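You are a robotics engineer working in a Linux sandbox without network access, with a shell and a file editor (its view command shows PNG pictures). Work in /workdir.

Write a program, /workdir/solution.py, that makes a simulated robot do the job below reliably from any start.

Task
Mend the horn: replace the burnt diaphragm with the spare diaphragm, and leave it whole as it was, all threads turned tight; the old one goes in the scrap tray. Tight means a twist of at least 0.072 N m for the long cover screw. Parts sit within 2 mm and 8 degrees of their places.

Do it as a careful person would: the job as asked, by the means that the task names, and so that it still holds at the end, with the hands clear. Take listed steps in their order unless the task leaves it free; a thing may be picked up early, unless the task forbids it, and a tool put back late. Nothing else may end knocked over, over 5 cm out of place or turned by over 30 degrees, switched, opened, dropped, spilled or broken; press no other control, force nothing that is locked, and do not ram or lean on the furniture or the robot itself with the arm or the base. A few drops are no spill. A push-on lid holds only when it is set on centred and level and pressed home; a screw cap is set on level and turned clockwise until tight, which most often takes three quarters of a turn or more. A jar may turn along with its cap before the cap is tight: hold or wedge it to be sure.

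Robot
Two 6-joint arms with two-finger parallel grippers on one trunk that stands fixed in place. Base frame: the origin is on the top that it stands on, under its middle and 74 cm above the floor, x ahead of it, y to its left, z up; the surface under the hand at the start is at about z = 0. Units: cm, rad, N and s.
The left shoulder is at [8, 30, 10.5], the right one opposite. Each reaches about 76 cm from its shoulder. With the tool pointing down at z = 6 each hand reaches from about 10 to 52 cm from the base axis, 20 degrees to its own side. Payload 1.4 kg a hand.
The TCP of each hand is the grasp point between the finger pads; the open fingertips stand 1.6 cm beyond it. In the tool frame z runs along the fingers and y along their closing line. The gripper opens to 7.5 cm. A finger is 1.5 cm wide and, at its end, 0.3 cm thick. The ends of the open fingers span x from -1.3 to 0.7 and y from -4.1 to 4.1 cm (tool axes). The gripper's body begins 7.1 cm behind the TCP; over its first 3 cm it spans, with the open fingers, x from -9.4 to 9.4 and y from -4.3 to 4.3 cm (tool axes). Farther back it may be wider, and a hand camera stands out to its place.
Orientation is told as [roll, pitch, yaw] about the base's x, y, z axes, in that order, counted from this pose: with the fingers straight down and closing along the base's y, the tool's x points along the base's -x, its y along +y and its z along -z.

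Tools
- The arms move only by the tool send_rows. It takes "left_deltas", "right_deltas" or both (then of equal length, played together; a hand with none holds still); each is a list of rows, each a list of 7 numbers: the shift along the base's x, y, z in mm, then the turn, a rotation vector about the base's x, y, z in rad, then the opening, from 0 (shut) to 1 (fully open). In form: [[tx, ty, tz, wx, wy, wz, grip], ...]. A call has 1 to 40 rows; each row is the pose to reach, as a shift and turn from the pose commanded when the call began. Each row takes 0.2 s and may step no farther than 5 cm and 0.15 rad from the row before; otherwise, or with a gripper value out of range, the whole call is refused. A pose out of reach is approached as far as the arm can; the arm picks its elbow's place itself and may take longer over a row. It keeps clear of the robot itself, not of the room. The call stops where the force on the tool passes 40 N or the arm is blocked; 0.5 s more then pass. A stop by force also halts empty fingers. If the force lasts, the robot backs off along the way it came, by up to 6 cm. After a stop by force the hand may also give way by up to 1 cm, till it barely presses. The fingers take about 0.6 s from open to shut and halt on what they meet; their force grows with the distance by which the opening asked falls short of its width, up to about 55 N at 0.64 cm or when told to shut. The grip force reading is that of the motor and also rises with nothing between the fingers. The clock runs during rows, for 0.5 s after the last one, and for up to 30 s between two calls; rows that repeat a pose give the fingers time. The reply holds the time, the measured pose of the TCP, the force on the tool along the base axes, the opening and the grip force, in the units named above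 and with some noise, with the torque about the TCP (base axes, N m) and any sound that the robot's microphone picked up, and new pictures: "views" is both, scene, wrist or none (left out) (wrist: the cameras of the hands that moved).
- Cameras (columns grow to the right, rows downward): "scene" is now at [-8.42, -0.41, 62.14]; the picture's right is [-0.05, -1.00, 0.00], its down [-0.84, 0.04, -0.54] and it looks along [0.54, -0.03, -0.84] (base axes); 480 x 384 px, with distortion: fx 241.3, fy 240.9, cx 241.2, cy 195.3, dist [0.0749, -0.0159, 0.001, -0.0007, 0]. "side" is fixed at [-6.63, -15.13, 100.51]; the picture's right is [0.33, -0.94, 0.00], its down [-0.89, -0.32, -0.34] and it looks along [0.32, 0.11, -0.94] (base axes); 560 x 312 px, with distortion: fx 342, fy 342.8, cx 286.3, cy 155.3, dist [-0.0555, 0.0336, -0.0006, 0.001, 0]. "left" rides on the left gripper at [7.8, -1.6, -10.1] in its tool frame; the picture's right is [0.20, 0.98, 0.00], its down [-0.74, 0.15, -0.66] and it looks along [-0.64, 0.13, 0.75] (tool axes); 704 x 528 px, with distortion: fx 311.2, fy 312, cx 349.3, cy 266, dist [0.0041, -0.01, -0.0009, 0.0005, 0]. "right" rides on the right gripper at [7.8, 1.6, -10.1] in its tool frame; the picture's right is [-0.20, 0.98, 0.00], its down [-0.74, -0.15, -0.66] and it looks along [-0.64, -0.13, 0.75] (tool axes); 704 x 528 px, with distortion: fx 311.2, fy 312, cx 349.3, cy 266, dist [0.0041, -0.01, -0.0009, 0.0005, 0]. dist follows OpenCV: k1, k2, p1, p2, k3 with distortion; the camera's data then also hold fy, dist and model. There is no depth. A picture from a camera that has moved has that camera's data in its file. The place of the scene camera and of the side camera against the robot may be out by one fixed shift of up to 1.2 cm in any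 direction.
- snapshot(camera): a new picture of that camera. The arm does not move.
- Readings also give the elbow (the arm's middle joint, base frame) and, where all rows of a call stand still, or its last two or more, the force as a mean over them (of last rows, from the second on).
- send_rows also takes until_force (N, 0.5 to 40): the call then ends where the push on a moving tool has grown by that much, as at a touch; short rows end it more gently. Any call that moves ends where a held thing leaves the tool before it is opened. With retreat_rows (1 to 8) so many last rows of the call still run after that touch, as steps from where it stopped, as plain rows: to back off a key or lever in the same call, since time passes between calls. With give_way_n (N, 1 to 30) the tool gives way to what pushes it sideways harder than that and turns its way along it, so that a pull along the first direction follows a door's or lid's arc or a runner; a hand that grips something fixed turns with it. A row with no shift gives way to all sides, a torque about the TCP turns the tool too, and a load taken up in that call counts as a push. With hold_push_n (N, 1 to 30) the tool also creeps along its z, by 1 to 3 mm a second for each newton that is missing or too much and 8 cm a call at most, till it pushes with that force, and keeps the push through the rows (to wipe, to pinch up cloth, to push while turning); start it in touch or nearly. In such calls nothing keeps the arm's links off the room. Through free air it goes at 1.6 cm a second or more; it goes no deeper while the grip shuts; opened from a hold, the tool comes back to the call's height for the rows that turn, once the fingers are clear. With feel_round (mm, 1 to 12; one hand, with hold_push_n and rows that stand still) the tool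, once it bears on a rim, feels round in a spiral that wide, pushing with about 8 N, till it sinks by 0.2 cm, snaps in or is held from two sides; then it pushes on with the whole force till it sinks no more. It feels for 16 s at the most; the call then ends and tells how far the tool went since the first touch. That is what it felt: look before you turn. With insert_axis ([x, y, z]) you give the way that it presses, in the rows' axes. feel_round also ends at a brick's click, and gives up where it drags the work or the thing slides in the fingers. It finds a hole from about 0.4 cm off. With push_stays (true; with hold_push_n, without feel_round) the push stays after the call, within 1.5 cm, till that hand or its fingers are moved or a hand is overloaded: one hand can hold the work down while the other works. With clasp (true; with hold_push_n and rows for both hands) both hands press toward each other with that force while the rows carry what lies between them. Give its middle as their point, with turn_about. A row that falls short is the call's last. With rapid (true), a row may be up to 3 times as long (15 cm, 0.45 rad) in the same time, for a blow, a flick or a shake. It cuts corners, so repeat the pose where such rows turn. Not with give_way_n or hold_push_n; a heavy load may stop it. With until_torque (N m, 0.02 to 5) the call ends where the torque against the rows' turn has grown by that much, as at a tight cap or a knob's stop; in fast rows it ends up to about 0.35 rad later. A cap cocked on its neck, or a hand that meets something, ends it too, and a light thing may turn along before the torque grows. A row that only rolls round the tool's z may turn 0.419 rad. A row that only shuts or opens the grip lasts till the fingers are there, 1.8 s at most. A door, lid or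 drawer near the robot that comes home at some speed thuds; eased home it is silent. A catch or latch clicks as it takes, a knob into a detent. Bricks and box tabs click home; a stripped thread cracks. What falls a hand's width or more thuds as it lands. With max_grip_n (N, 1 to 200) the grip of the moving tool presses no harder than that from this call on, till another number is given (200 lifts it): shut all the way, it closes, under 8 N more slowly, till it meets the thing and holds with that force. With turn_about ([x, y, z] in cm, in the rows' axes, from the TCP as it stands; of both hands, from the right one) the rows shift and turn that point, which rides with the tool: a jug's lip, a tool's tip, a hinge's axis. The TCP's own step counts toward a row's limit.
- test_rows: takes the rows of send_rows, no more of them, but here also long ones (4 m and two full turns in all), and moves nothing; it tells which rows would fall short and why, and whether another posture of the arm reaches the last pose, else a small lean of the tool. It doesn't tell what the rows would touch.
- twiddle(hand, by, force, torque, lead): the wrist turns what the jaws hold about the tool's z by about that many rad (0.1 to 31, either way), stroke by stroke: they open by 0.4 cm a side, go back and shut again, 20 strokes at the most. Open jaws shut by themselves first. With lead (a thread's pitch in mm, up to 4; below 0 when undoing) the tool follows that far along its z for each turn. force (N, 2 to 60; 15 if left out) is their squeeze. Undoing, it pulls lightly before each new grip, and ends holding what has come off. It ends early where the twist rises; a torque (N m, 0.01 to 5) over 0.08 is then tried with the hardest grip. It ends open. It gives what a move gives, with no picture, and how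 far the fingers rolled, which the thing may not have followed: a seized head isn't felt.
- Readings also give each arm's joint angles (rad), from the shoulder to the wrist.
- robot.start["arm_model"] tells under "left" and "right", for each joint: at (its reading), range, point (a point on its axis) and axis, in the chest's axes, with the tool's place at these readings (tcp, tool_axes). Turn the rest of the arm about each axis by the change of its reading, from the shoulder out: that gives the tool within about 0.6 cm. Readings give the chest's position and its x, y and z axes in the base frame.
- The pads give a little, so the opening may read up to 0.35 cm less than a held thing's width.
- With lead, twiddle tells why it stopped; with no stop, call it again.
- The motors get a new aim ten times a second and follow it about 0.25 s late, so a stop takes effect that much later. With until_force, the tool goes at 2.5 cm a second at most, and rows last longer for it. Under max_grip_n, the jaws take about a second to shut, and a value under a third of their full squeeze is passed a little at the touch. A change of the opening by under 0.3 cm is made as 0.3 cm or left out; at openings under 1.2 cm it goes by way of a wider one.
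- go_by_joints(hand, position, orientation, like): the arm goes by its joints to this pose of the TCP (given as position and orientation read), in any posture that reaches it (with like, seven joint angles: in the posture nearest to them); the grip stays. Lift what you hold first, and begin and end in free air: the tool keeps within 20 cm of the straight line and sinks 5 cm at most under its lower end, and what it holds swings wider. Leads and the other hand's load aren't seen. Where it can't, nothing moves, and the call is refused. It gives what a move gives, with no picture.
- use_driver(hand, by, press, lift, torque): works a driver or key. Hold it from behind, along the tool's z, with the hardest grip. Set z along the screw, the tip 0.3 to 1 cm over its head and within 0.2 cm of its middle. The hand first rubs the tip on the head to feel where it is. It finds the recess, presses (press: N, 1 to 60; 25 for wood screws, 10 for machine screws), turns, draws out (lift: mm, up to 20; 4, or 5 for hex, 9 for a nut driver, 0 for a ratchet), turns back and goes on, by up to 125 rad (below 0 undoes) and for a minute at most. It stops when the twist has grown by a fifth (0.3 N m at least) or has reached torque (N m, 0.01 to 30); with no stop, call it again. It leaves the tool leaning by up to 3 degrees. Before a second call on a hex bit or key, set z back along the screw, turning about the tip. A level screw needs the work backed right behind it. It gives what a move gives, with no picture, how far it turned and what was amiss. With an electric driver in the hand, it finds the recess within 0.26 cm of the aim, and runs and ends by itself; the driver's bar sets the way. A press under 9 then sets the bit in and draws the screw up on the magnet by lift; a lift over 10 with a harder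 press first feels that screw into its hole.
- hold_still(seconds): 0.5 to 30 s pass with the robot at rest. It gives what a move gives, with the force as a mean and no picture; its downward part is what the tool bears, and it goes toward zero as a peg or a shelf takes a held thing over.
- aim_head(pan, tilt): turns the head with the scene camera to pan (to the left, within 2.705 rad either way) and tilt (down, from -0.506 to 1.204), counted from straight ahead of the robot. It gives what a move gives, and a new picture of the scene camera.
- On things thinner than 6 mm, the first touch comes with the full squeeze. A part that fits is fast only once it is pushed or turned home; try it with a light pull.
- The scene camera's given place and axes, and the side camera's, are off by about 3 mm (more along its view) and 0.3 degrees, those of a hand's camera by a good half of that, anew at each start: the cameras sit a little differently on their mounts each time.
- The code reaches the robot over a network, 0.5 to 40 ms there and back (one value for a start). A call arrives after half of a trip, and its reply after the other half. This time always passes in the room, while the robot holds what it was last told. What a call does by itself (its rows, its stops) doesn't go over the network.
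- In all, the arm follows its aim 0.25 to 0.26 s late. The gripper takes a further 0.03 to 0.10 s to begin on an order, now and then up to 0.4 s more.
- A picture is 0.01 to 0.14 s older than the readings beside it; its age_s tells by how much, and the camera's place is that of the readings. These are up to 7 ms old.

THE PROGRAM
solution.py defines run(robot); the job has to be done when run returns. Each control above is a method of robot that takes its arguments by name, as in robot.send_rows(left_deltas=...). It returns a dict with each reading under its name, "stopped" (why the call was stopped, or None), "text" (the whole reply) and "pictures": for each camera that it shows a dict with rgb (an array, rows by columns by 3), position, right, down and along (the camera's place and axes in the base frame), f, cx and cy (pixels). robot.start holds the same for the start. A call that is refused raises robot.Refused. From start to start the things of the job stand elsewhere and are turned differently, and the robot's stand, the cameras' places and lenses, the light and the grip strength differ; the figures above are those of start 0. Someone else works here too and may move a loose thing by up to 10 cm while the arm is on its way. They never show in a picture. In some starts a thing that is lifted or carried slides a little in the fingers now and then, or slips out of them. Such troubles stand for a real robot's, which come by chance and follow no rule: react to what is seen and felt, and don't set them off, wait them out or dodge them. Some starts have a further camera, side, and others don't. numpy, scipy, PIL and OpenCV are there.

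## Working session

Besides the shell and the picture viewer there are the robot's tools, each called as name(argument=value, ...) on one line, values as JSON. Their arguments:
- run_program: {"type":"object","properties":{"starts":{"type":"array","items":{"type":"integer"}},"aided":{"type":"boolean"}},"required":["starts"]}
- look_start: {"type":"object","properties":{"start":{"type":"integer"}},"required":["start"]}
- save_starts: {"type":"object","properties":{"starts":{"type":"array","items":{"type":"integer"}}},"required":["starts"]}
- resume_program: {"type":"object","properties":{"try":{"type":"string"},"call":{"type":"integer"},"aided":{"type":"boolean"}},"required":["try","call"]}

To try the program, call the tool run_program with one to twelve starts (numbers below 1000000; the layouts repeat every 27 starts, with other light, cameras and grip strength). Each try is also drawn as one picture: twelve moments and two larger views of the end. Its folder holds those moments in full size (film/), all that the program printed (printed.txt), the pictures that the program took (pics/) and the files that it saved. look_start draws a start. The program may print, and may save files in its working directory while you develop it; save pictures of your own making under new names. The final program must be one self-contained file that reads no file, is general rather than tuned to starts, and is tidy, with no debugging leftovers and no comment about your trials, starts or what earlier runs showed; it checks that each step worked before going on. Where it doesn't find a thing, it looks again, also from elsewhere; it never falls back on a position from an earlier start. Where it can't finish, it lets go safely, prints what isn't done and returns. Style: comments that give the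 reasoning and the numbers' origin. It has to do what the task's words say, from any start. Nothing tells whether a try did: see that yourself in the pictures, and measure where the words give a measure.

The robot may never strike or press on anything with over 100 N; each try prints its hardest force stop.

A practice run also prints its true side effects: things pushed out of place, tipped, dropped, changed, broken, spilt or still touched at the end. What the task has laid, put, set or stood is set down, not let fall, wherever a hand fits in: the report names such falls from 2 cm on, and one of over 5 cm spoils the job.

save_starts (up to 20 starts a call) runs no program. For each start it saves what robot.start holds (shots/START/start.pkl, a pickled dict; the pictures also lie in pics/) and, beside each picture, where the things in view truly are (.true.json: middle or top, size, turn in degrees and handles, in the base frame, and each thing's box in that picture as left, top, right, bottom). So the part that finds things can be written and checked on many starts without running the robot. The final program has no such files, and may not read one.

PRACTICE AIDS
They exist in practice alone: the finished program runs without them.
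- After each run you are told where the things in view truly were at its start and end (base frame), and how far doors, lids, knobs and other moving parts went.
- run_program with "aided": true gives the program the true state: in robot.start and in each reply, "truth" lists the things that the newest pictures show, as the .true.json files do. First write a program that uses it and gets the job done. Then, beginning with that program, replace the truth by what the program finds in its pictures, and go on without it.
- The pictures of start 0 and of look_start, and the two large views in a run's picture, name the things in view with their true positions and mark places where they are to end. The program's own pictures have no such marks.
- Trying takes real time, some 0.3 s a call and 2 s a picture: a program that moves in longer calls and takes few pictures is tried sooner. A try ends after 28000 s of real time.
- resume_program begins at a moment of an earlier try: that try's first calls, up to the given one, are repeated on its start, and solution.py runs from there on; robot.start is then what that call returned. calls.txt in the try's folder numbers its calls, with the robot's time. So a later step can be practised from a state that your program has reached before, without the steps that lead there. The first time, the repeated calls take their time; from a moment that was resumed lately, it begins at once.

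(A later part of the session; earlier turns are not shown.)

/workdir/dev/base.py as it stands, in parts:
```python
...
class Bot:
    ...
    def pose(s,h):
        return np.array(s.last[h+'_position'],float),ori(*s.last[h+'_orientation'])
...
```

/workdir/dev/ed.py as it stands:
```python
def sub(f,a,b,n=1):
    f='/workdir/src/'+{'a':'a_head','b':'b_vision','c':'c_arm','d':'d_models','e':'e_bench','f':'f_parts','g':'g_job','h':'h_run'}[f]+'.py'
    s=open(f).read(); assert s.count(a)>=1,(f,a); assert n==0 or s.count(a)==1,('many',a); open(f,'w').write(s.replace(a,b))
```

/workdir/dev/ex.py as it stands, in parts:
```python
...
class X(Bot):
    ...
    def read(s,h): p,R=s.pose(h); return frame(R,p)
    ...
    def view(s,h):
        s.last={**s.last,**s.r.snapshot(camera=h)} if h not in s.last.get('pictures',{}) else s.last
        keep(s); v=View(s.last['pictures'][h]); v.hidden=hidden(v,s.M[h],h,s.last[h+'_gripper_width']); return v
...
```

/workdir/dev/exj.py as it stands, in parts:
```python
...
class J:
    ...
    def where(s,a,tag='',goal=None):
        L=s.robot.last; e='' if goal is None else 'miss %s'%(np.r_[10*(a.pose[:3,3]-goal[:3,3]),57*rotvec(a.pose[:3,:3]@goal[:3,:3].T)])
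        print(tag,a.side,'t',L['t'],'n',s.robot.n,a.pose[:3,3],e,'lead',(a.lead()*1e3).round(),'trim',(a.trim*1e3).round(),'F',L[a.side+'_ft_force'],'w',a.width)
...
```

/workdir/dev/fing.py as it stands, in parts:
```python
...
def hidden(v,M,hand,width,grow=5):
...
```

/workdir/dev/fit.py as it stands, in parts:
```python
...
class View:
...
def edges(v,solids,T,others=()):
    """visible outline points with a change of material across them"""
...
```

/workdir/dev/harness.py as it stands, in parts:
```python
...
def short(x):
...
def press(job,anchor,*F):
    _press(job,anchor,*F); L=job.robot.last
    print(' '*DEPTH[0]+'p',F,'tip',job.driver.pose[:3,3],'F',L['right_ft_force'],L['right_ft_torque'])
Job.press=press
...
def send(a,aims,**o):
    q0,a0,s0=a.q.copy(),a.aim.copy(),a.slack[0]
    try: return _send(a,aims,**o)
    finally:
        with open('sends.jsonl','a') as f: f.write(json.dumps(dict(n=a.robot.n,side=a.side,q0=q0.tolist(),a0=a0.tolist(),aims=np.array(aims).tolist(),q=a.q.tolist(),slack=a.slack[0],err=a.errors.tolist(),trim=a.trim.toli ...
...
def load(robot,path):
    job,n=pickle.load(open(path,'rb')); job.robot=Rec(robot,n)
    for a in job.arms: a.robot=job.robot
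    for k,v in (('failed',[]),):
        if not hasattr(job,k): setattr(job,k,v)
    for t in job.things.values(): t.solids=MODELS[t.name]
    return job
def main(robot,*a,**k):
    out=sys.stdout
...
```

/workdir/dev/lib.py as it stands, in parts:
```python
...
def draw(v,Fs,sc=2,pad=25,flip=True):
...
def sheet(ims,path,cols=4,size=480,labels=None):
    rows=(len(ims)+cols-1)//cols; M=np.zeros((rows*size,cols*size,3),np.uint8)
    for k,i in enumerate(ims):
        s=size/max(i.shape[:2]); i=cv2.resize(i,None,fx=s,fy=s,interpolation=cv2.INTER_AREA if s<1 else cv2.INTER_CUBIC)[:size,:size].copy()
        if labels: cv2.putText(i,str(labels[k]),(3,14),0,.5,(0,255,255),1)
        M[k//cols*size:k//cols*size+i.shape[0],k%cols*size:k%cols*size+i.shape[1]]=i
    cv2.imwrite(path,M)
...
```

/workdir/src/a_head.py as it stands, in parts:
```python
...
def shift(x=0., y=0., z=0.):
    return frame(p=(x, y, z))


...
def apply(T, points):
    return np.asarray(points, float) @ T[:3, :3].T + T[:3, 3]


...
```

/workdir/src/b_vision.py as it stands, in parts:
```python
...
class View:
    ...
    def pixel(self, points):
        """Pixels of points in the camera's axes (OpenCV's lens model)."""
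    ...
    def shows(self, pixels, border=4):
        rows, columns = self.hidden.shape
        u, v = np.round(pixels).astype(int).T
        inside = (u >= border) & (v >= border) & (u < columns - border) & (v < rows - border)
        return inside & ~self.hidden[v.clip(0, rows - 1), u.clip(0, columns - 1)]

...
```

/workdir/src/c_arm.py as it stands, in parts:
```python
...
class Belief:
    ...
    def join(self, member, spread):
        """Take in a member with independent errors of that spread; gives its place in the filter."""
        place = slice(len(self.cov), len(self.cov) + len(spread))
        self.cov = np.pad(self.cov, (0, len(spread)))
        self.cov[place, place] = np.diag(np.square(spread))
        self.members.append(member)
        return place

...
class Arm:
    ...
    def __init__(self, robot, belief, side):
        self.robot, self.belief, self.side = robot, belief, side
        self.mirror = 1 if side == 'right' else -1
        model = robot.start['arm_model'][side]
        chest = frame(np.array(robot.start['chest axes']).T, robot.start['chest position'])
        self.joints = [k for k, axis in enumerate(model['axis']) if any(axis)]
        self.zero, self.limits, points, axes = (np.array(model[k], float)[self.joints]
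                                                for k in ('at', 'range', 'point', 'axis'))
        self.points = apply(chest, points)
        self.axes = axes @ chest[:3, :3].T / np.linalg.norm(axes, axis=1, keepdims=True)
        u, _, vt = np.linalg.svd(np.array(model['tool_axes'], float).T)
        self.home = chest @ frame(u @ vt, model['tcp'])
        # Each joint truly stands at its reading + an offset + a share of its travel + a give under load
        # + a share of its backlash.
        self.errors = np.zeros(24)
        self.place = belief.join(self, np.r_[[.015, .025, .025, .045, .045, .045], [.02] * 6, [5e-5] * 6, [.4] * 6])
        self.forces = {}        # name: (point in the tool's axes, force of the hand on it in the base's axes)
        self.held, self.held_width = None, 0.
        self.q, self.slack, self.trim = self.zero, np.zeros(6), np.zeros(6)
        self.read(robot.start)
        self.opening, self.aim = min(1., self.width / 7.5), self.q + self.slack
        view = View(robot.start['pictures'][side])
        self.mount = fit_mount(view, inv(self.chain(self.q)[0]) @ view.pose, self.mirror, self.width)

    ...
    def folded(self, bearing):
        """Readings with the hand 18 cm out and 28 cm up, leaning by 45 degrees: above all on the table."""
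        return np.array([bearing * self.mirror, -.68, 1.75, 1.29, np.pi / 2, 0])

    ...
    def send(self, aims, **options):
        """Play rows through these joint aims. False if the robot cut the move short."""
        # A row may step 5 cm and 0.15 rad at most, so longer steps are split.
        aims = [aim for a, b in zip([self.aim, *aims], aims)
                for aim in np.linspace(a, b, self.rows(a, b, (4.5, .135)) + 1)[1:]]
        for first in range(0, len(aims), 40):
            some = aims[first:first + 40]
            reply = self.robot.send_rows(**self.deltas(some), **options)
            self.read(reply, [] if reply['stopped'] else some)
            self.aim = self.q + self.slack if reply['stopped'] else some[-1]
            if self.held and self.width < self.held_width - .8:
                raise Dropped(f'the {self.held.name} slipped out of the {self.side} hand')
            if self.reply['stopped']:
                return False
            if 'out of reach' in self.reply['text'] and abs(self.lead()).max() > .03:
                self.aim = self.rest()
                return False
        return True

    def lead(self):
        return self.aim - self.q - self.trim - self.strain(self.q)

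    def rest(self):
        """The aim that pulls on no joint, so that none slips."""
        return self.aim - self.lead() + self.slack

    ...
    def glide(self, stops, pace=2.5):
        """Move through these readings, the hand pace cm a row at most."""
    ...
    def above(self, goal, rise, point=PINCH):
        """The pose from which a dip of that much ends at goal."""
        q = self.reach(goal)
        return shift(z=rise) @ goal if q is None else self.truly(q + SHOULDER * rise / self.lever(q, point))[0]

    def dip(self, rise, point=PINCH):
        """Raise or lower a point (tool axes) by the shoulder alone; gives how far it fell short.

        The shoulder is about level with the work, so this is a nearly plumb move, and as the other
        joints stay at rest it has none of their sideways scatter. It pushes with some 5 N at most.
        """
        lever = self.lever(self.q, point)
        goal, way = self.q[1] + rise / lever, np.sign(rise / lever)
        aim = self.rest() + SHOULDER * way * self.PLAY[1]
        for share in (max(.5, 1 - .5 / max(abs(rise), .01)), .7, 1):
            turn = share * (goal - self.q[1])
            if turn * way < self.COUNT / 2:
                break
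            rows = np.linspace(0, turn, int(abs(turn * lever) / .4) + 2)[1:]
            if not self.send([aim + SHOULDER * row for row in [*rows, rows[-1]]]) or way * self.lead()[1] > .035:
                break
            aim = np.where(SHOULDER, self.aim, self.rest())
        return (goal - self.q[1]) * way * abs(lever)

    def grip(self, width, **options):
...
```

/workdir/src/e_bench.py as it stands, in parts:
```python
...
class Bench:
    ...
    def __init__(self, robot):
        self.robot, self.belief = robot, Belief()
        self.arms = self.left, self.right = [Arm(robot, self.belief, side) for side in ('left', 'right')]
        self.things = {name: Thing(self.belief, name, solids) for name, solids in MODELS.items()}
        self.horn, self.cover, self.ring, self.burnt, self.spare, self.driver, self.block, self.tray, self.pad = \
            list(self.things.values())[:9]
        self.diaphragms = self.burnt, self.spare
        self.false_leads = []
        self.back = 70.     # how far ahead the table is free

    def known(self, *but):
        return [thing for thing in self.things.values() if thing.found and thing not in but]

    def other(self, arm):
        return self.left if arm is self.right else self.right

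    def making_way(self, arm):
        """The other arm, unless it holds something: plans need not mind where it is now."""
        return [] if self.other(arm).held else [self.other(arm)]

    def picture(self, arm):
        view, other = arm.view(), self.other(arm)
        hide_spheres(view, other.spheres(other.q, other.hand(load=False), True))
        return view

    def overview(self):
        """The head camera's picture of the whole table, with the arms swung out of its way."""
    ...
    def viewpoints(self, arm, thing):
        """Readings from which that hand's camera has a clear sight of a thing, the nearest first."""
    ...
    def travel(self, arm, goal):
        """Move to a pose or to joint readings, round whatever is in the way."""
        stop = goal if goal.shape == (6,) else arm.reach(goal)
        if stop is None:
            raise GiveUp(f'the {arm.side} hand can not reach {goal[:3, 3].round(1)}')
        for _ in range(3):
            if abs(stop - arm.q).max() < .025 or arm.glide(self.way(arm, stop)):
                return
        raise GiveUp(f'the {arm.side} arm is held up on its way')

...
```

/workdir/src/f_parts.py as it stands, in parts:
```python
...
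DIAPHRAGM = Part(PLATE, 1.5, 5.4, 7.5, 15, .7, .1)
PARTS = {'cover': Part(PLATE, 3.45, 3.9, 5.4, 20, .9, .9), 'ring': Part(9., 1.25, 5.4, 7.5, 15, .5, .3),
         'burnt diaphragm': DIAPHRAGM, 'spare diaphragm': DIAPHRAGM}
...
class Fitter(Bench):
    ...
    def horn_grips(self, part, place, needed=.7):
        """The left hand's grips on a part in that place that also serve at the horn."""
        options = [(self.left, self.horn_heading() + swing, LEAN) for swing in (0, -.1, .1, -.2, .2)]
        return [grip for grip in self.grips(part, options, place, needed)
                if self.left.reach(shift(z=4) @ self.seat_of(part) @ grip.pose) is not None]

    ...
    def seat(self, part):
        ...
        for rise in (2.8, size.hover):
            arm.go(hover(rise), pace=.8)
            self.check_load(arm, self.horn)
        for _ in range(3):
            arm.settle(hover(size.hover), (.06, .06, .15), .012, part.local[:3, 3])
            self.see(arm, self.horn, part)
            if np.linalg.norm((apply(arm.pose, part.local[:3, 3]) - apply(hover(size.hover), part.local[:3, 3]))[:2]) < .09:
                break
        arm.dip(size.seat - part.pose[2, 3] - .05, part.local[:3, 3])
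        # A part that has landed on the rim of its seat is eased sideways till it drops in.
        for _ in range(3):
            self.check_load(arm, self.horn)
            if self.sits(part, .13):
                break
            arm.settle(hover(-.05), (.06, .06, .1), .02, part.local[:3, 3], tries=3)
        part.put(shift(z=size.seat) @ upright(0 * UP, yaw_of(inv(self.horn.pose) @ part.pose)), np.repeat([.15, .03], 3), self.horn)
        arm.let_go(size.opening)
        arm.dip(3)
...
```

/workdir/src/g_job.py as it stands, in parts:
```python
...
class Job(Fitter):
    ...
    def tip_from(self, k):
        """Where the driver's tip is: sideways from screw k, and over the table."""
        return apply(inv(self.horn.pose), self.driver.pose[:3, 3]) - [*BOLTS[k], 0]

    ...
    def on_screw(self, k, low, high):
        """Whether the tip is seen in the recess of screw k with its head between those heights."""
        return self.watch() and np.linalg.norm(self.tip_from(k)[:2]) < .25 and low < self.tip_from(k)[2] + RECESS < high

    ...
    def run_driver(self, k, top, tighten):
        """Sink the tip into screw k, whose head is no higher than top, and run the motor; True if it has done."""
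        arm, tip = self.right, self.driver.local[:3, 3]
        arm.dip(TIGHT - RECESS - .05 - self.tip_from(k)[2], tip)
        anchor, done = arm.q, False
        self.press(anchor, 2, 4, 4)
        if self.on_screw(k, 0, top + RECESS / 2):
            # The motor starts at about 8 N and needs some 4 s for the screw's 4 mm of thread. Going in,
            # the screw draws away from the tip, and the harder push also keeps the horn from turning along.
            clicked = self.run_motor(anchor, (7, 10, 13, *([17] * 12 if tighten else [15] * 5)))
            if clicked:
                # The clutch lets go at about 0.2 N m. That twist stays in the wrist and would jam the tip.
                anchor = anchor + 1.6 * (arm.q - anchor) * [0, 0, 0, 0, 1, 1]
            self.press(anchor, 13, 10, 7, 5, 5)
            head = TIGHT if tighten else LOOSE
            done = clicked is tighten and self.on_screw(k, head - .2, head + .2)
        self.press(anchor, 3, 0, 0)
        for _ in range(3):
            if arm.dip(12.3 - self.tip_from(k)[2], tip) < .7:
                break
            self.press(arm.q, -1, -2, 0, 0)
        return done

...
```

View /workdir/v/a.png

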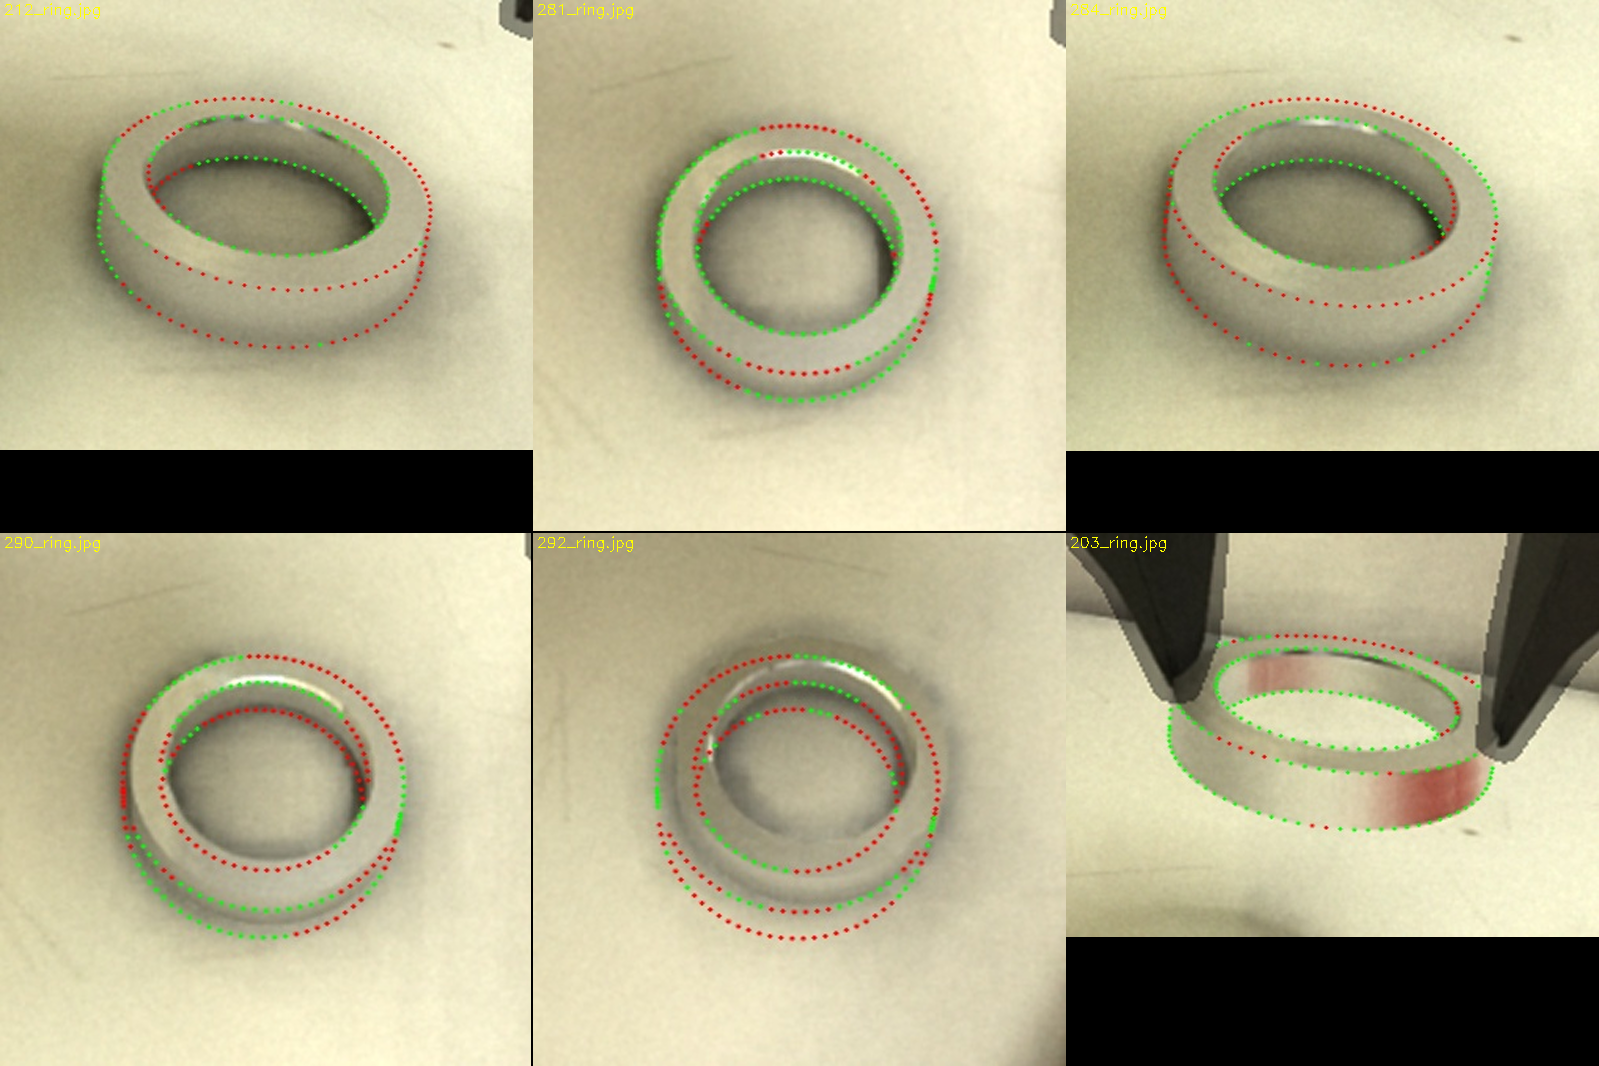

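```bash
cd /workdir; rm -rf src_bak2; cp -r src src_bak2; cd dev; cat ed.py; cat lib.py | head -40; python - <<'E'
from ed import sub
import re,glob
sub('c','''        self.held, self.held_width = None, 0.
''','''        self.other, self.held, self.held_width = None, None, 0.
''')
sub('c','''            self.read(reply, [] if reply['stopped'] else some)
            self.aim = self.q + self.slack if reply['stopped'] else some[-1]
''','''            self.read(reply, [] if reply['stopped'] else some)
            self.aim = some[-1]
            for arm in (self, self.other) if reply['stopped'] else ():
                # After a stop the robot aims both arms at where they stand.
                arm.aim = arm.q + arm.slack
            self.other.read(reply)
''')
sub('c','''    def dip(self, rise, point=PINCH):
        """Raise or lower a point (tool axes) by the shoulder alone; gives how far it fell short.

        The shoulder is about level with the work, so this is a nearly plumb move, and as the other
        joints stay at rest it has none of their sideways scatter. It pushes with some 5 N at most.
        """
        lever = self.lever(self.q, point)
        goal, way = self.q[1] + rise / lever, np.sign(rise / lever)
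        aim = self.rest() + SHOULDER * way * self.PLAY[1]
        for share in (max(.5, 1 - .5 / max(abs(rise), .01)), .7, 1):
            turn = share * (goal - self.q[1])
            if turn * way < self.COUNT / 2:
                break
            rows = np.linspace(0, turn, int(abs(turn * lever) / .4) + 2)[1:]
            if not self.send([aim + SHOULDER * row for row in [*rows, rows[-1]]]) or way * self.lead()[1] > .035:
                break
            aim = np.where(SHOULDER, self.aim, self.rest())
        return (goal - self.q[1]) * way * abs(lever)
''','''    def dip(self, rise, point=PINCH, brisk=False):
        """Raise or lower a point (tool axes) by the shoulder alone; gives how far it fell short.

        The shoulder is about level with the work, so this is a nearly plumb move, and as the other
        joints stay at rest it has none of their sideways scatter. It pushes with some 5 N at most.
        Unless it is to be brisk, it takes the last 5 mm in two further steps so as not to overshoot.
        """
        lever, start = self.lever(self.q, point), self.q
        goal, way = self.q[1] + rise / lever, np.sign(rise / lever)
        aim = self.rest() + SHOULDER * way * self.PLAY[1]
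        for share in (1, 1) if brisk else (max(.5, 1 - .5 / max(abs(rise), .01)), .7, 1):
            turn = share * (goal - self.q[1])
            if turn * way < self.COUNT / 2:
                break
            rows = np.linspace(0, turn, int(abs(turn * lever) / (2 if brisk else .4)) + 2)[1:]
            if not self.send([aim + SHOULDER * row for row in [*rows, rows[-1]]]) or way * self.lead()[1] > .035:
                break
            # Another joint that has crept meanwhile is drawn back.
            aim = np.where(SHOULDER, self.aim, self.rest() + 2 * (start - self.q))
        return (goal - self.q[1]) * way * abs(lever)
''')
sub('e','''        self.things = {name''','''        self.left.other, self.right.other = self.right, self.left
        self.things = {name''')
sub('e','''    def other(self, arm):
        return self.left if arm is self.right else self.right

''','')
for f in glob.glob('/workdir/src/*.py'):
    s=open(f).read(); open(f,'w').write(s.replace('self.other(arm)','arm.other'))
sub('e','''            if abs(stop - arm.q).max() < .025 or arm.glide(self.way(arm, stop)):
                return
''','''            if abs(stop - arm.q).max() < .025:
                return
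            if arm.glide(self.way(arm, stop)):
                # In free air no joint trails by twice its play, unless the robot's aim has shifted.
                arm.trim += arm.lead() - np.clip(arm.lead(), -2 * arm.PLAY, 2 * arm.PLAY)
                return
''')
sub('f',"Part(PLATE, 3.45, 3.9, 5.4, 20, .9, .9)","Part(PLATE, 3.45, 3.9, 5.4, 20, 1.15, .9)")
sub('f','''        arm.dip(size.seat - part.pose[2, 3] - .05, part.local[:3, 3])
''','''        # The cover's screws stand out under it. If it stops while their tips are half caught by the
        # threads, they are wrenched aside and jam in it, so it goes down in one stroke.
        arm.dip(size.seat - part.pose[2, 3] - .05, part.local[:3, 3], brisk=part is self.cover)
''')
sub('g','''        if self.on_screw(k, 0, top + RECESS / 2):''','''        # Till the bit has turned into the cross, it may stand nearly as high as the head.
        if self.on_screw(k, TIGHT - .25, top + RECESS - .05):''')
sub('g','''        if self.on_screw''','''        if self.on_screw''') if 0 else None
s=open('harness.py').read()
s=s.replace("    for t in job.things.values(): t.solids=MODELS[t.name]\n","    for t in job.things.values(): t.solids=MODELS[t.name]\n    job.left.other,job.right.other=job.right,job.left\n")
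s=s.replace("'tip',job.driver.pose[:3,3],","'tip',min((job.tip_from(k) for k in range(3)),key=lambda v:abs(v[:2]).sum()),")
open('harness.py','w').write(s)
E
grep -n "other(" ../src/*.py *.py | head
cat > exp_ring.py <<'E'
from harness import *
def keep(job,view,tag):
    os.makedirs('/workdir/rings',exist_ok=True); p=job.robot.last['pictures']; cam=job.robot.pic['cam']
    pickle.dump(dict(pic=p[cam],hidden=np.packbits(view.hidden),cam=view.pose,poses={t.name:t.pose for t in job.known()},truth=job.robot.last.get('truth')),open('/workdir/rings/%s_%d.pkl'%(tag,job.robot.n),'wb'))
def go(robot,state,tag):
    job=load(robot,state); a=job.left
    with contextlib.redirect_stdout(None):
        for q in itertools.islice(job.viewpoints(a,job.ring),0,14,2):
            job.travel(a,q); keep(job,job.picture(a),tag)
        for g in job.horn_grips(job.ring,job.ring.pose)[:1]:
            for h in (5,2):
                job.travel(a,a.above(job.ring.pose@g.pose,h)); keep(job,job.picture(a),tag)
        for swing in (1.,.4,-.3):
            job.travel(a,a.folded(swing*a.mirror)+[0,.14,.05,0,0,0]); keep(job,job.picture(a),tag)
        keep(job,job.overview(),tag)
E
cat > ../solution.py <<'E'
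import sys; sys.path.insert(0,'/workdir/dev')
import exp_ring
def run(robot): exp_ring.go(robot,'/workdir/runs/038_start10/s8.pkl','s10')
E
```

```text
def sub(f,a,b,n=1):
    f='/workdir/src/'+{'a':'a_head','b':'b_vision','c':'c_arm','d':'d_models','e':'e_bench','f':'f_parts','g':'g_job','h':'h_run'}[f]+'.py'
    s=open(f).read(); assert s.count(a)>=1,(f,a); assert n==0 or s.count(a)==1,('many',a); open(f,'w').write(s.replace(a,b))
import sys,glob,pickle,time,os,json
sys.path.insert(0,'/workdir/dev')
for _f in sorted(glob.glob('/workdir/src/[a-h]_*.py')): exec(compile(open(_f).read(),_f,'exec'))
np.set_printoptions(suppress=True,precision=2,linewidth=190)
def draw(v,Fs,sc=2,pad=25,flip=True):
    im=cv2.resize(np.clip(v.rgb[:,:,::-1]*np.where(v.hidden,.7,1.25)[...,None],0,255).astype(np.uint8),None,fx=sc,fy=sc,interpolation=cv2.INTER_CUBIC)
    al=[]
    for F in (Fs if isinstance(Fs,list) else [Fs]):
        if not hasattr(F,'points'): continue
        uv=v.pixel(apply(F.pose,F.points)); al.append(uv)
        for p,g in zip(uv,F.good): cv2.circle(im,tuple(np.round(((p+.5)*sc-.5)*16).astype(int)),14,(0,255,0) if g else (0,0,255),-1,cv2.LINE_AA,4)
    if al:
        uv=np.vstack(al); lo=np.maximum((uv.min(0)-pad)*sc,0).astype(int); hi=((uv.max(0)+pad)*sc).astype(int)
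        if (hi>lo+4).all() and lo[0]<im.shape[1] and lo[1]<im.shape[0]: im=im[lo[1]:hi[1],lo[0]:hi[0]]
    return np.ascontiguousarray(im[::-1,::-1] if flip else im)
def sheet(ims,path,cols=4,size=480,labels=None):
    rows=(len(ims)+cols-1)//cols; M=np.zeros((rows*size,cols*size,3),np.uint8)
    for k,i in enumerate(ims):
        s=size/max(i.shape[:2]); i=cv2.resize(i,None,fx=s,fy=s,interpolation=cv2.INTER_AREA if s<1 else cv2.INTER_CUBIC)[:size,:size].copy()
        if labels: cv2.putText(i,str(labels[k]),(3,14),0,.5,(0,255,255),1)
        M[k//cols*size:k//cols*size+i.shape[0],k%cols*size:k%cols*size+i.shape[1]]=i
    cv2.imwrite(path,M)
def cov(t,r): return np.diag(np.r_[[t]*3,[r]*3]**2)
def calib(V,Ts,fn,p0,sig,rounds=5,others=None,doubts=None):
    """bundle adjust model parameters; Ts = first guesses of the model in each camera"""
    from scipy.spatial import cKDTree
    names=list(p0); p=dict(p0); G=list(Ts); others=others or [()]*len(V); doubts=doubts or [cov(.5,.05)]*len(V)
    for it in range(rounds):
        F=[Fit(v,fn(p),g,d,o,start=None if it==0 else T) for v,T,g,o,d in zip(V,Ts,G,others,doubts)]; Ts=[f.pose for f in F]
        s=np.array([sig.get(n,sig['*']) for n in names]); H=np.diag(1/s**2); b=np.array([p0[n]-p[n] for n in names])/s**2
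        for v,T,g,o,d in zip(V,Ts,G,others,doubts):
            E=Edges(v,fn(p),T,o)
            if len(E.points)<12: continue
            reach=[7,5,4,3,2.5,2.5,2.5,2.5][min(it,7)]
            aims,tr=match(v,E.pixels,E.normals,E.weights,reach,E.shiny); px,J=pixel_slopes(v,T,E.points,E.normals); r=((aims-px)*E.normals).sum(1)
            w=tr/(1+(3*r/reach)**2)**2/.5**2; A=[]
            base=np.vstack([x.outline(inv(T)[:3,3]) for x in fn(p)])
            for n in names:
                q=dict(p); q[n]+=.01; rows=np.vstack([x.outline(inv(T)[:3,3]) for x in fn(q)])
                if len(rows)!=len(base): q[n]-=.02; rows=np.vstack([x.outline(inv(T)[:3,3]) for x in fn(q)])
```

resume_program(try="038_start10", call=279, aided=true)

```text
start 10: the program ran to its end; ended at 506 s after 27 calls; force stops 0; side effects: hn drivers power is still touched; picture: runs/044_start10/film.png
truly, at the start (base frame, cm): spare diaphragm middle [47.8, -8.3, 0.8], turned 86.0 degrees; blue driver cover middle [33.2, -15.0, 9.8], turned -90.0 degrees; long cover screw middle [36.9, -15.0, 9.0], turned -90.0 degrees; scrap top [33.8, 13.0, 0.4], turned -90.0 degrees; speaker horn middle [32.8, -15.0, 4.2], turned -90.0 degrees; cross screwdriver middle [45.6, -37.6, 10.1], turned 15.0 degrees; way bar (green end pushed in: it drives in; red: o middle [37.5, -39.2, 10.8], slid to -0.5 (shut -0.5, open 0.5); electric cross screwdriver middle [37.6, -39.7, 15.9], turned 15.0 degrees; tool block middle [41.7, -38.7, 3.5], turned 15.0 degrees; electric cross screwdriver shaft middle [37.6, -39.8, 5.5], turned to 0.1 degrees (shut 0.0, open 360.0); scrap tray middle [33.8, 13.0, 1.5], turned -90.0 degrees; pink packing pad middle [23.3, -33.0, 0.4], turned -90.0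 degrees; leaflet middle [63.2, -15.0, 13.3], turned -90.0 degrees; spirit bottle middle [18.3, -43.0, 4.1], turned -91.0 degrees; screw block middle [21.8, 1.0, 1.3], turned -90.0 degrees
truly, at the end (base frame, cm): spare diaphragm middle [32.8, -15.0, 8.6], turned -90.0 degrees; clamping ring middle [37.1, 26.5, 0.5], turned -36.0 degrees; blue driver cover middle [36.5, -0.1, 2.0], turned -76.0 degrees; burnt diaphragm middle [34.3, 12.7, 1.2], turned -62.0 degrees; scrap top [34.0, 12.9, 0.4], turned -90.0 degrees; electric cross screwdriver middle [17.6, -41.4, 26.3], turned -47.0 degrees; way bar (green end pushed in: it drives in; red: o middle [17.9, -40.9, 21.3], slid to -0.5 (shut -0.5, open 0.5); electric cross screwdriver shaft middle [17.4, -41.0, 15.9], turned to 14876.6 degrees (shut 0.0, open 360.0); spirit bottle middle [18.3, -43.0, 4.1], turned -91.0 degrees; pink packing pad middle [23.3, -33.0, 0.4], turned -90.0 degrees; cross screwdriver middle [45.6, -37.6, 10.1], turned 15.0 degrees; tool block middle [41.7, -38.7, 3.5], turned 15.0 degrees; speaker horn middle [32.8, -15.0, 4.2], turned -90.0 degrees; scrap tray middle [34.0, 12.9, 1.5], turned -90.0 degrees
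truly, parts that move: way bar (green end pushed in: it drives in; red: o slides from -5 (shut) to 5 (open) mm: -5 at the start, -5 to -5 on the way, -5 at the end; electric cross screwdriver shaft turns from 0 (shut) to 360 (open) degrees: 0.1 at the start, 0.1 to 14876.6 on the way, 14876.6 at the end
```

```bash
cd /workdir/dev; ls ../rings; cat > rg.py <<'E'
from lib import *
def rload(f):
    d=pickle.load(open(f,'rb')); v=View(d['pic']); v.hidden=np.unpackbits(d['hidden']).reshape(v.hidden.shape)>0; v.pose=d['cam']
    c=inv(v.pose); d['T']=c@d['poses']['ring']; d['others']=[(MODELS[n],c@T) for n,T in d['poses'].items() if n!='ring']; return v,d
FS=sorted(glob.glob('/workdir/rings/*.pkl'))
if __name__=='__main__':
    ims=[];L=[]
    for f in FS[:16]:
        v,d=rload(f); u=v.pixel(apply(d['T'],[.4*UP]))[0]; r=v.focal[0]*4.6/d['T'][2,3]
        if not v.shows(u[None]): continue
        g=cv2.getRectSubPix(v.rgb[:,:,::-1].copy(),(int(2*r),int(2*r)),tuple(u)); ims.append(np.clip((g-g.mean())*2.2+128,0,255).astype(np.uint8)[::-1,::-1]); L.append(f[-11:-4]+' %.0f'%d['T'][2,3])
    sheet(ims,'/workdir/v/a.png',4,400,L)
E
python rg.py
```

```text
s10_281.pkl
s10_283.pkl
s10_285.pkl
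s10_287.pkl
s10_289.pkl
s10_291.pkl
s10_293.pkl
s10_295.pkl
s10_297.pkl
s10_299.pkl
s10_301.pkl
s10_303.pkl
s10_306.pkl
```

View /workdir/v/a.png

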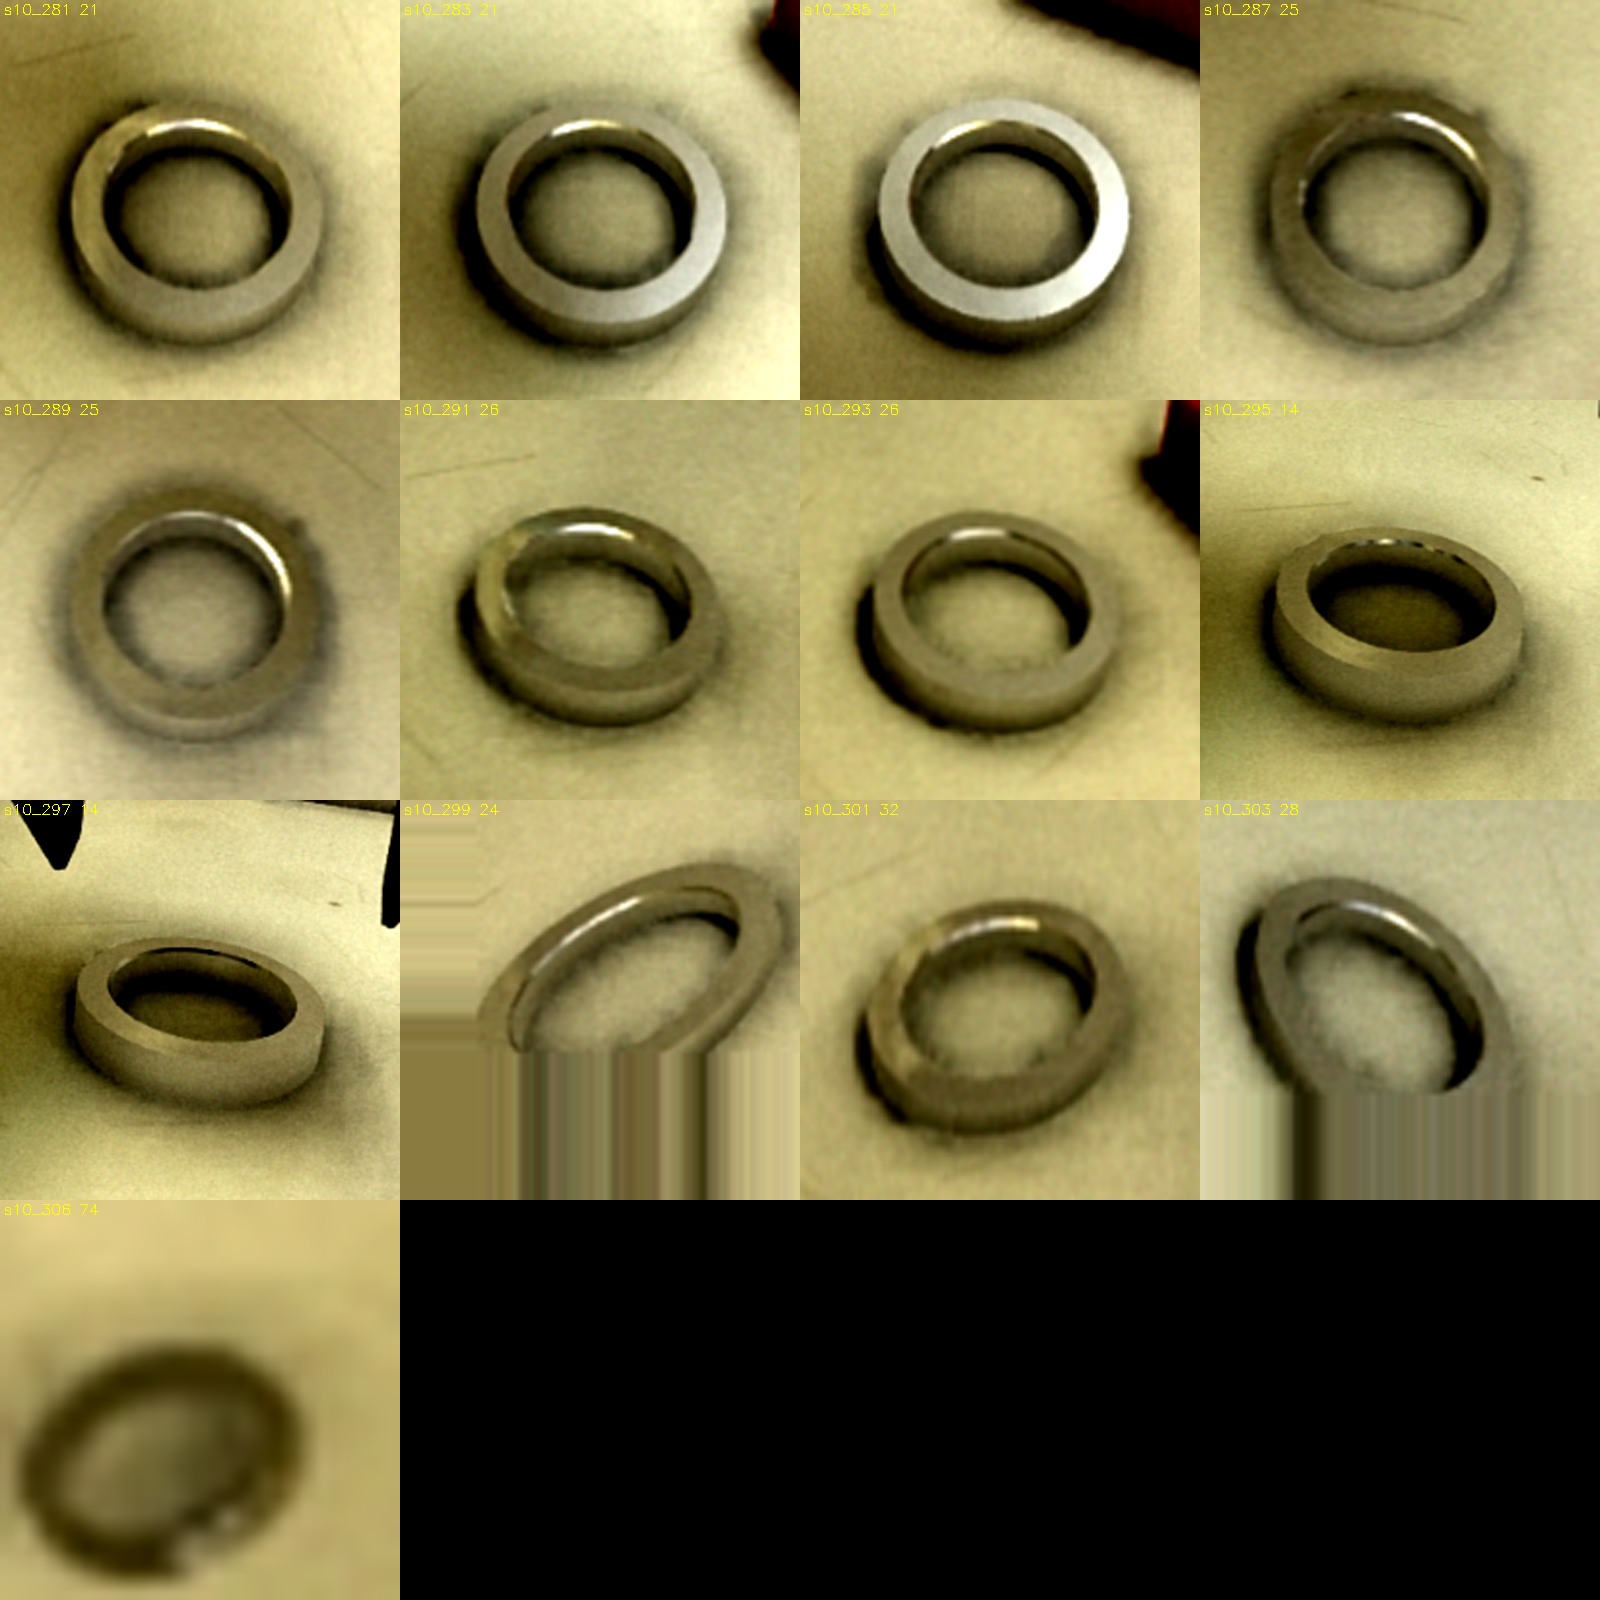

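```bash
cd /workdir/dev; cat > rg2.py <<'E'
from rg import *
import lib
def lead(v,d,dx): return inv(v.pose)@shift(*dx)@d['poses']['ring']
D=np.diag((FLAT+[1.2,1.2,.2,.005,.005,.1])**2)
def refs(FS):
    R={}
    if os.path.exists('rg_ref.pkl'): R=pickle.load(open('rg_ref.pkl','rb'))
    for f in FS:
        if f in R: continue
        v,d=rload(f)
        F=max((lib.Fit(v,RING,d['T'],D,d['others'],start=lead(v,d,(x,y))) for x in np.arange(-1,1.01,.25) for y in np.arange(-1,1.01,.25)),key=lambda F:F.share)
        R[f]=F.pose
    pickle.dump(R,open('rg_ref.pkl','wb')); return R
def ev(FS,n=8,show=True):
    R=refs(FS); rng=np.random.default_rng(0); ims=[]; out=[]
    for f in FS:
        v,d=rload(f); ok=[];sh=[];bad=[0]
        if d['T'][2,3]>50: continue
        for k in range(n):
            F=lib.Fit(v,RING,lead(v,d,rng.normal(0,.9,2)),D,d['others']); e=np.linalg.norm(v.pixel(F.pose[None,:3,3])-v.pixel(R[f][None,:3,3]))*R[f][2,3]/311
            ok.append(e<.1); (sh if e<.1 else bad).append(F.share)
        fp=[F.share for F in (lib.Fit(v,RING,lead(v,d,r*np.array([np.cos(a),np.sin(a)])),D,d['others']) for r in (8,14) for a in range(6)) if F.count>=18]
        out.append('%s ok %d sh %.2f bad %.2f fp %.2f'%(f[-11:-4],sum(ok),np.mean(sh or [0]),max(bad),max(fp or [0])))
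        ims.append(draw(v,lib.Fit(v,RING,d['T'],D,d['others'],start=R[f]),3))
    for k in range(0,len(out),3): print(' | '.join(out[k:k+3]))
    sheet(ims[:16],'/workdir/v/a.png',4,400)
if __name__=='__main__': ev(FS)
E
time python rg2.py
```

```text
s10_281 ok 5 sh 0.73 bad 0.41 fp 0.28 | s10_283 ok 3 sh 0.76 bad 0.41 fp 0.24 | s10_285 ok 5 sh 0.77 bad 0.42 fp 0.42
s10_287 ok 4 sh 0.55 bad 0.41 fp 0.19 | s10_289 ok 1 sh 0.52 bad 0.41 fp 0.22 | s10_291 ok 2 sh 0.62 bad 0.46 fp 0.30
s10_293 ok 0 sh 0.00 bad 0.43 fp 0.37 | s10_295 ok 6 sh 0.55 bad 0.36 fp 0.32 | s10_297 ok 7 sh 0.67 bad 0.29 fp 0.25
s10_299 ok 6 sh 0.55 bad 0.43 fp 0.37 | s10_301 ok 0 sh 0.00 bad 0.46 fp 0.29 | s10_303 ok 2 sh 0.53 bad 0.49 fp 0.81
real	1m59.093s
user	1m58.911s
sys	0m0.288s
```

```bash
cd /workdir/dev; cat > rg3.py <<'E'
from rg2 import *
def make(s1,s2,stride,gain,cap):
  def best_shift(view, edges, reach):
    smooth = cv2.GaussianBlur(view.colour, (0, 0), s1)-cv2.GaussianBlur(view.colour, (0, 0), s2)
    slopes = [cv2.Sobel(smooth, -1, dx, 1 - dx) * gain * ~view.hidden[..., None] for dx in (1, 0)]
    gx, gy = [np.pad(g, ((reach, reach), (reach, reach), (0, 0))) for g in slopes]
    some = slice(None, None, max(1, len(edges.pixels) // 200))
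    score = 0
    for (u, v), (nx, ny), w, either in zip(np.round(edges.pixels[some]).astype(int), edges.normals[some].astype(np.float32),
                                           edges.weights[some].astype(np.float32), edges.shiny[some]):
        window = np.s_[v:v + 2 * reach + 1:stride, u:u + 2 * reach + 1:stride]
        step = (gx[window] * nx + gy[window] * ny) * w
        score = score + np.clip(np.linalg.norm(step, axis=2) if either else step.sum(2), -.15, cap)
    row, column = np.unravel_index(score.argmax(), score.shape)
    return np.array([1.*stride * column - reach, 1.*stride * row - reach])
  return best_shift
if __name__=='__main__':
  for p in eval(sys.argv[1]):
    print(p); lib.best_shift=make(*p); t=time.time(); ev(FS,5); print(time.time()-t)
E
(python rg3.py "[(1.,2.,2,1.5,.45),(1.5,3,2,1.5,.45)]" > o1.txt &  python rg3.py "[(.7,1.5,1,1.5,.3)]" > o2.txt; wait); cat o1.txt o2.txt
```

```text
(1.0, 2.0, 2, 1.5, 0.45)
s10_281 ok 4 sh 0.73 bad 0.45 fp 0.20 | s10_283 ok 5 sh 0.76 bad 0.00 fp 0.32 | s10_285 ok 4 sh 0.76 bad 0.40 fp 0.20
s10_287 ok 3 sh 0.55 bad 0.46 fp 0.14 | s10_289 ok 0 sh 0.00 bad 0.38 fp 0.12 | s10_291 ok 4 sh 0.63 bad 0.36 fp 0.29
s10_293 ok 2 sh 0.60 bad 0.45 fp 0.38 | s10_295 ok 4 sh 0.51 bad 0.09 fp 0.36 | s10_297 ok 4 sh 0.65 bad 0.39 fp 0.25
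s10_299 ok 4 sh 0.55 bad 0.44 fp 0.60 | s10_301 ok 5 sh 0.69 bad 0.00 fp 0.35 | s10_303 ok 4 sh 0.63 bad 0.50 fp 0.81
26.714319229125977
(1.5, 3, 2, 1.5, 0.45)
s10_281 ok 2 sh 0.73 bad 0.45 fp 0.26 | s10_283 ok 1 sh 0.76 bad 0.40 fp 0.34 | s10_285 ok 5 sh 0.77 bad 0.00 fp 0.32
s10_287 ok 1 sh 0.55 bad 0.43 fp 0.23 | s10_289 ok 0 sh 0.00 bad 0.38 fp 0.22 | s10_291 ok 0 sh 0.00 bad 0.42 fp 0.31
s10_293 ok 2 sh 0.60 bad 0.45 fp 0.49 | s10_295 ok 4 sh 0.48 bad 0.18 fp 0.28 | s10_297 ok 4 sh 0.65 bad 0.41 fp 0.37
s10_299 ok 3 sh 0.55 bad 0.39 fp 0.61 | s10_301 ok 2 sh 0.66 bad 0.46 fp 0.30 | s10_303 ok 0 sh 0.00 bad 0.52 fp 0.13
24.37406063079834
(0.7, 1.5, 1, 1.5, 0.3)
s10_281 ok 4 sh 0.73 bad 0.41 fp 0.26 | s10_283 ok 5 sh 0.76 bad 0.00 fp 0.30 | s10_285 ok 5 sh 0.76 bad 0.00 fp 0.42
s10_287 ok 4 sh 0.55 bad 0.40 fp 0.11 | s10_289 ok 2 sh 0.52 bad 0.38 fp 0.12 | s10_291 ok 5 sh 0.63 bad 0.00 fp 0.28
s10_293 ok 1 sh 0.60 bad 0.42 fp 0.36 | s10_295 ok 4 sh 0.51 bad 0.13 fp 0.28 | s10_297 ok 4 sh 0.66 bad 0.39 fp 0.23
s10_299 ok 5 sh 0.56 bad 0.00 fp 0.33 | s10_301 ok 4 sh 0.68 bad 0.46 fp 0.31 | s10_303 ok 4 sh 0.59 bad 0.34 fp 0.80
32.73521900177002
```

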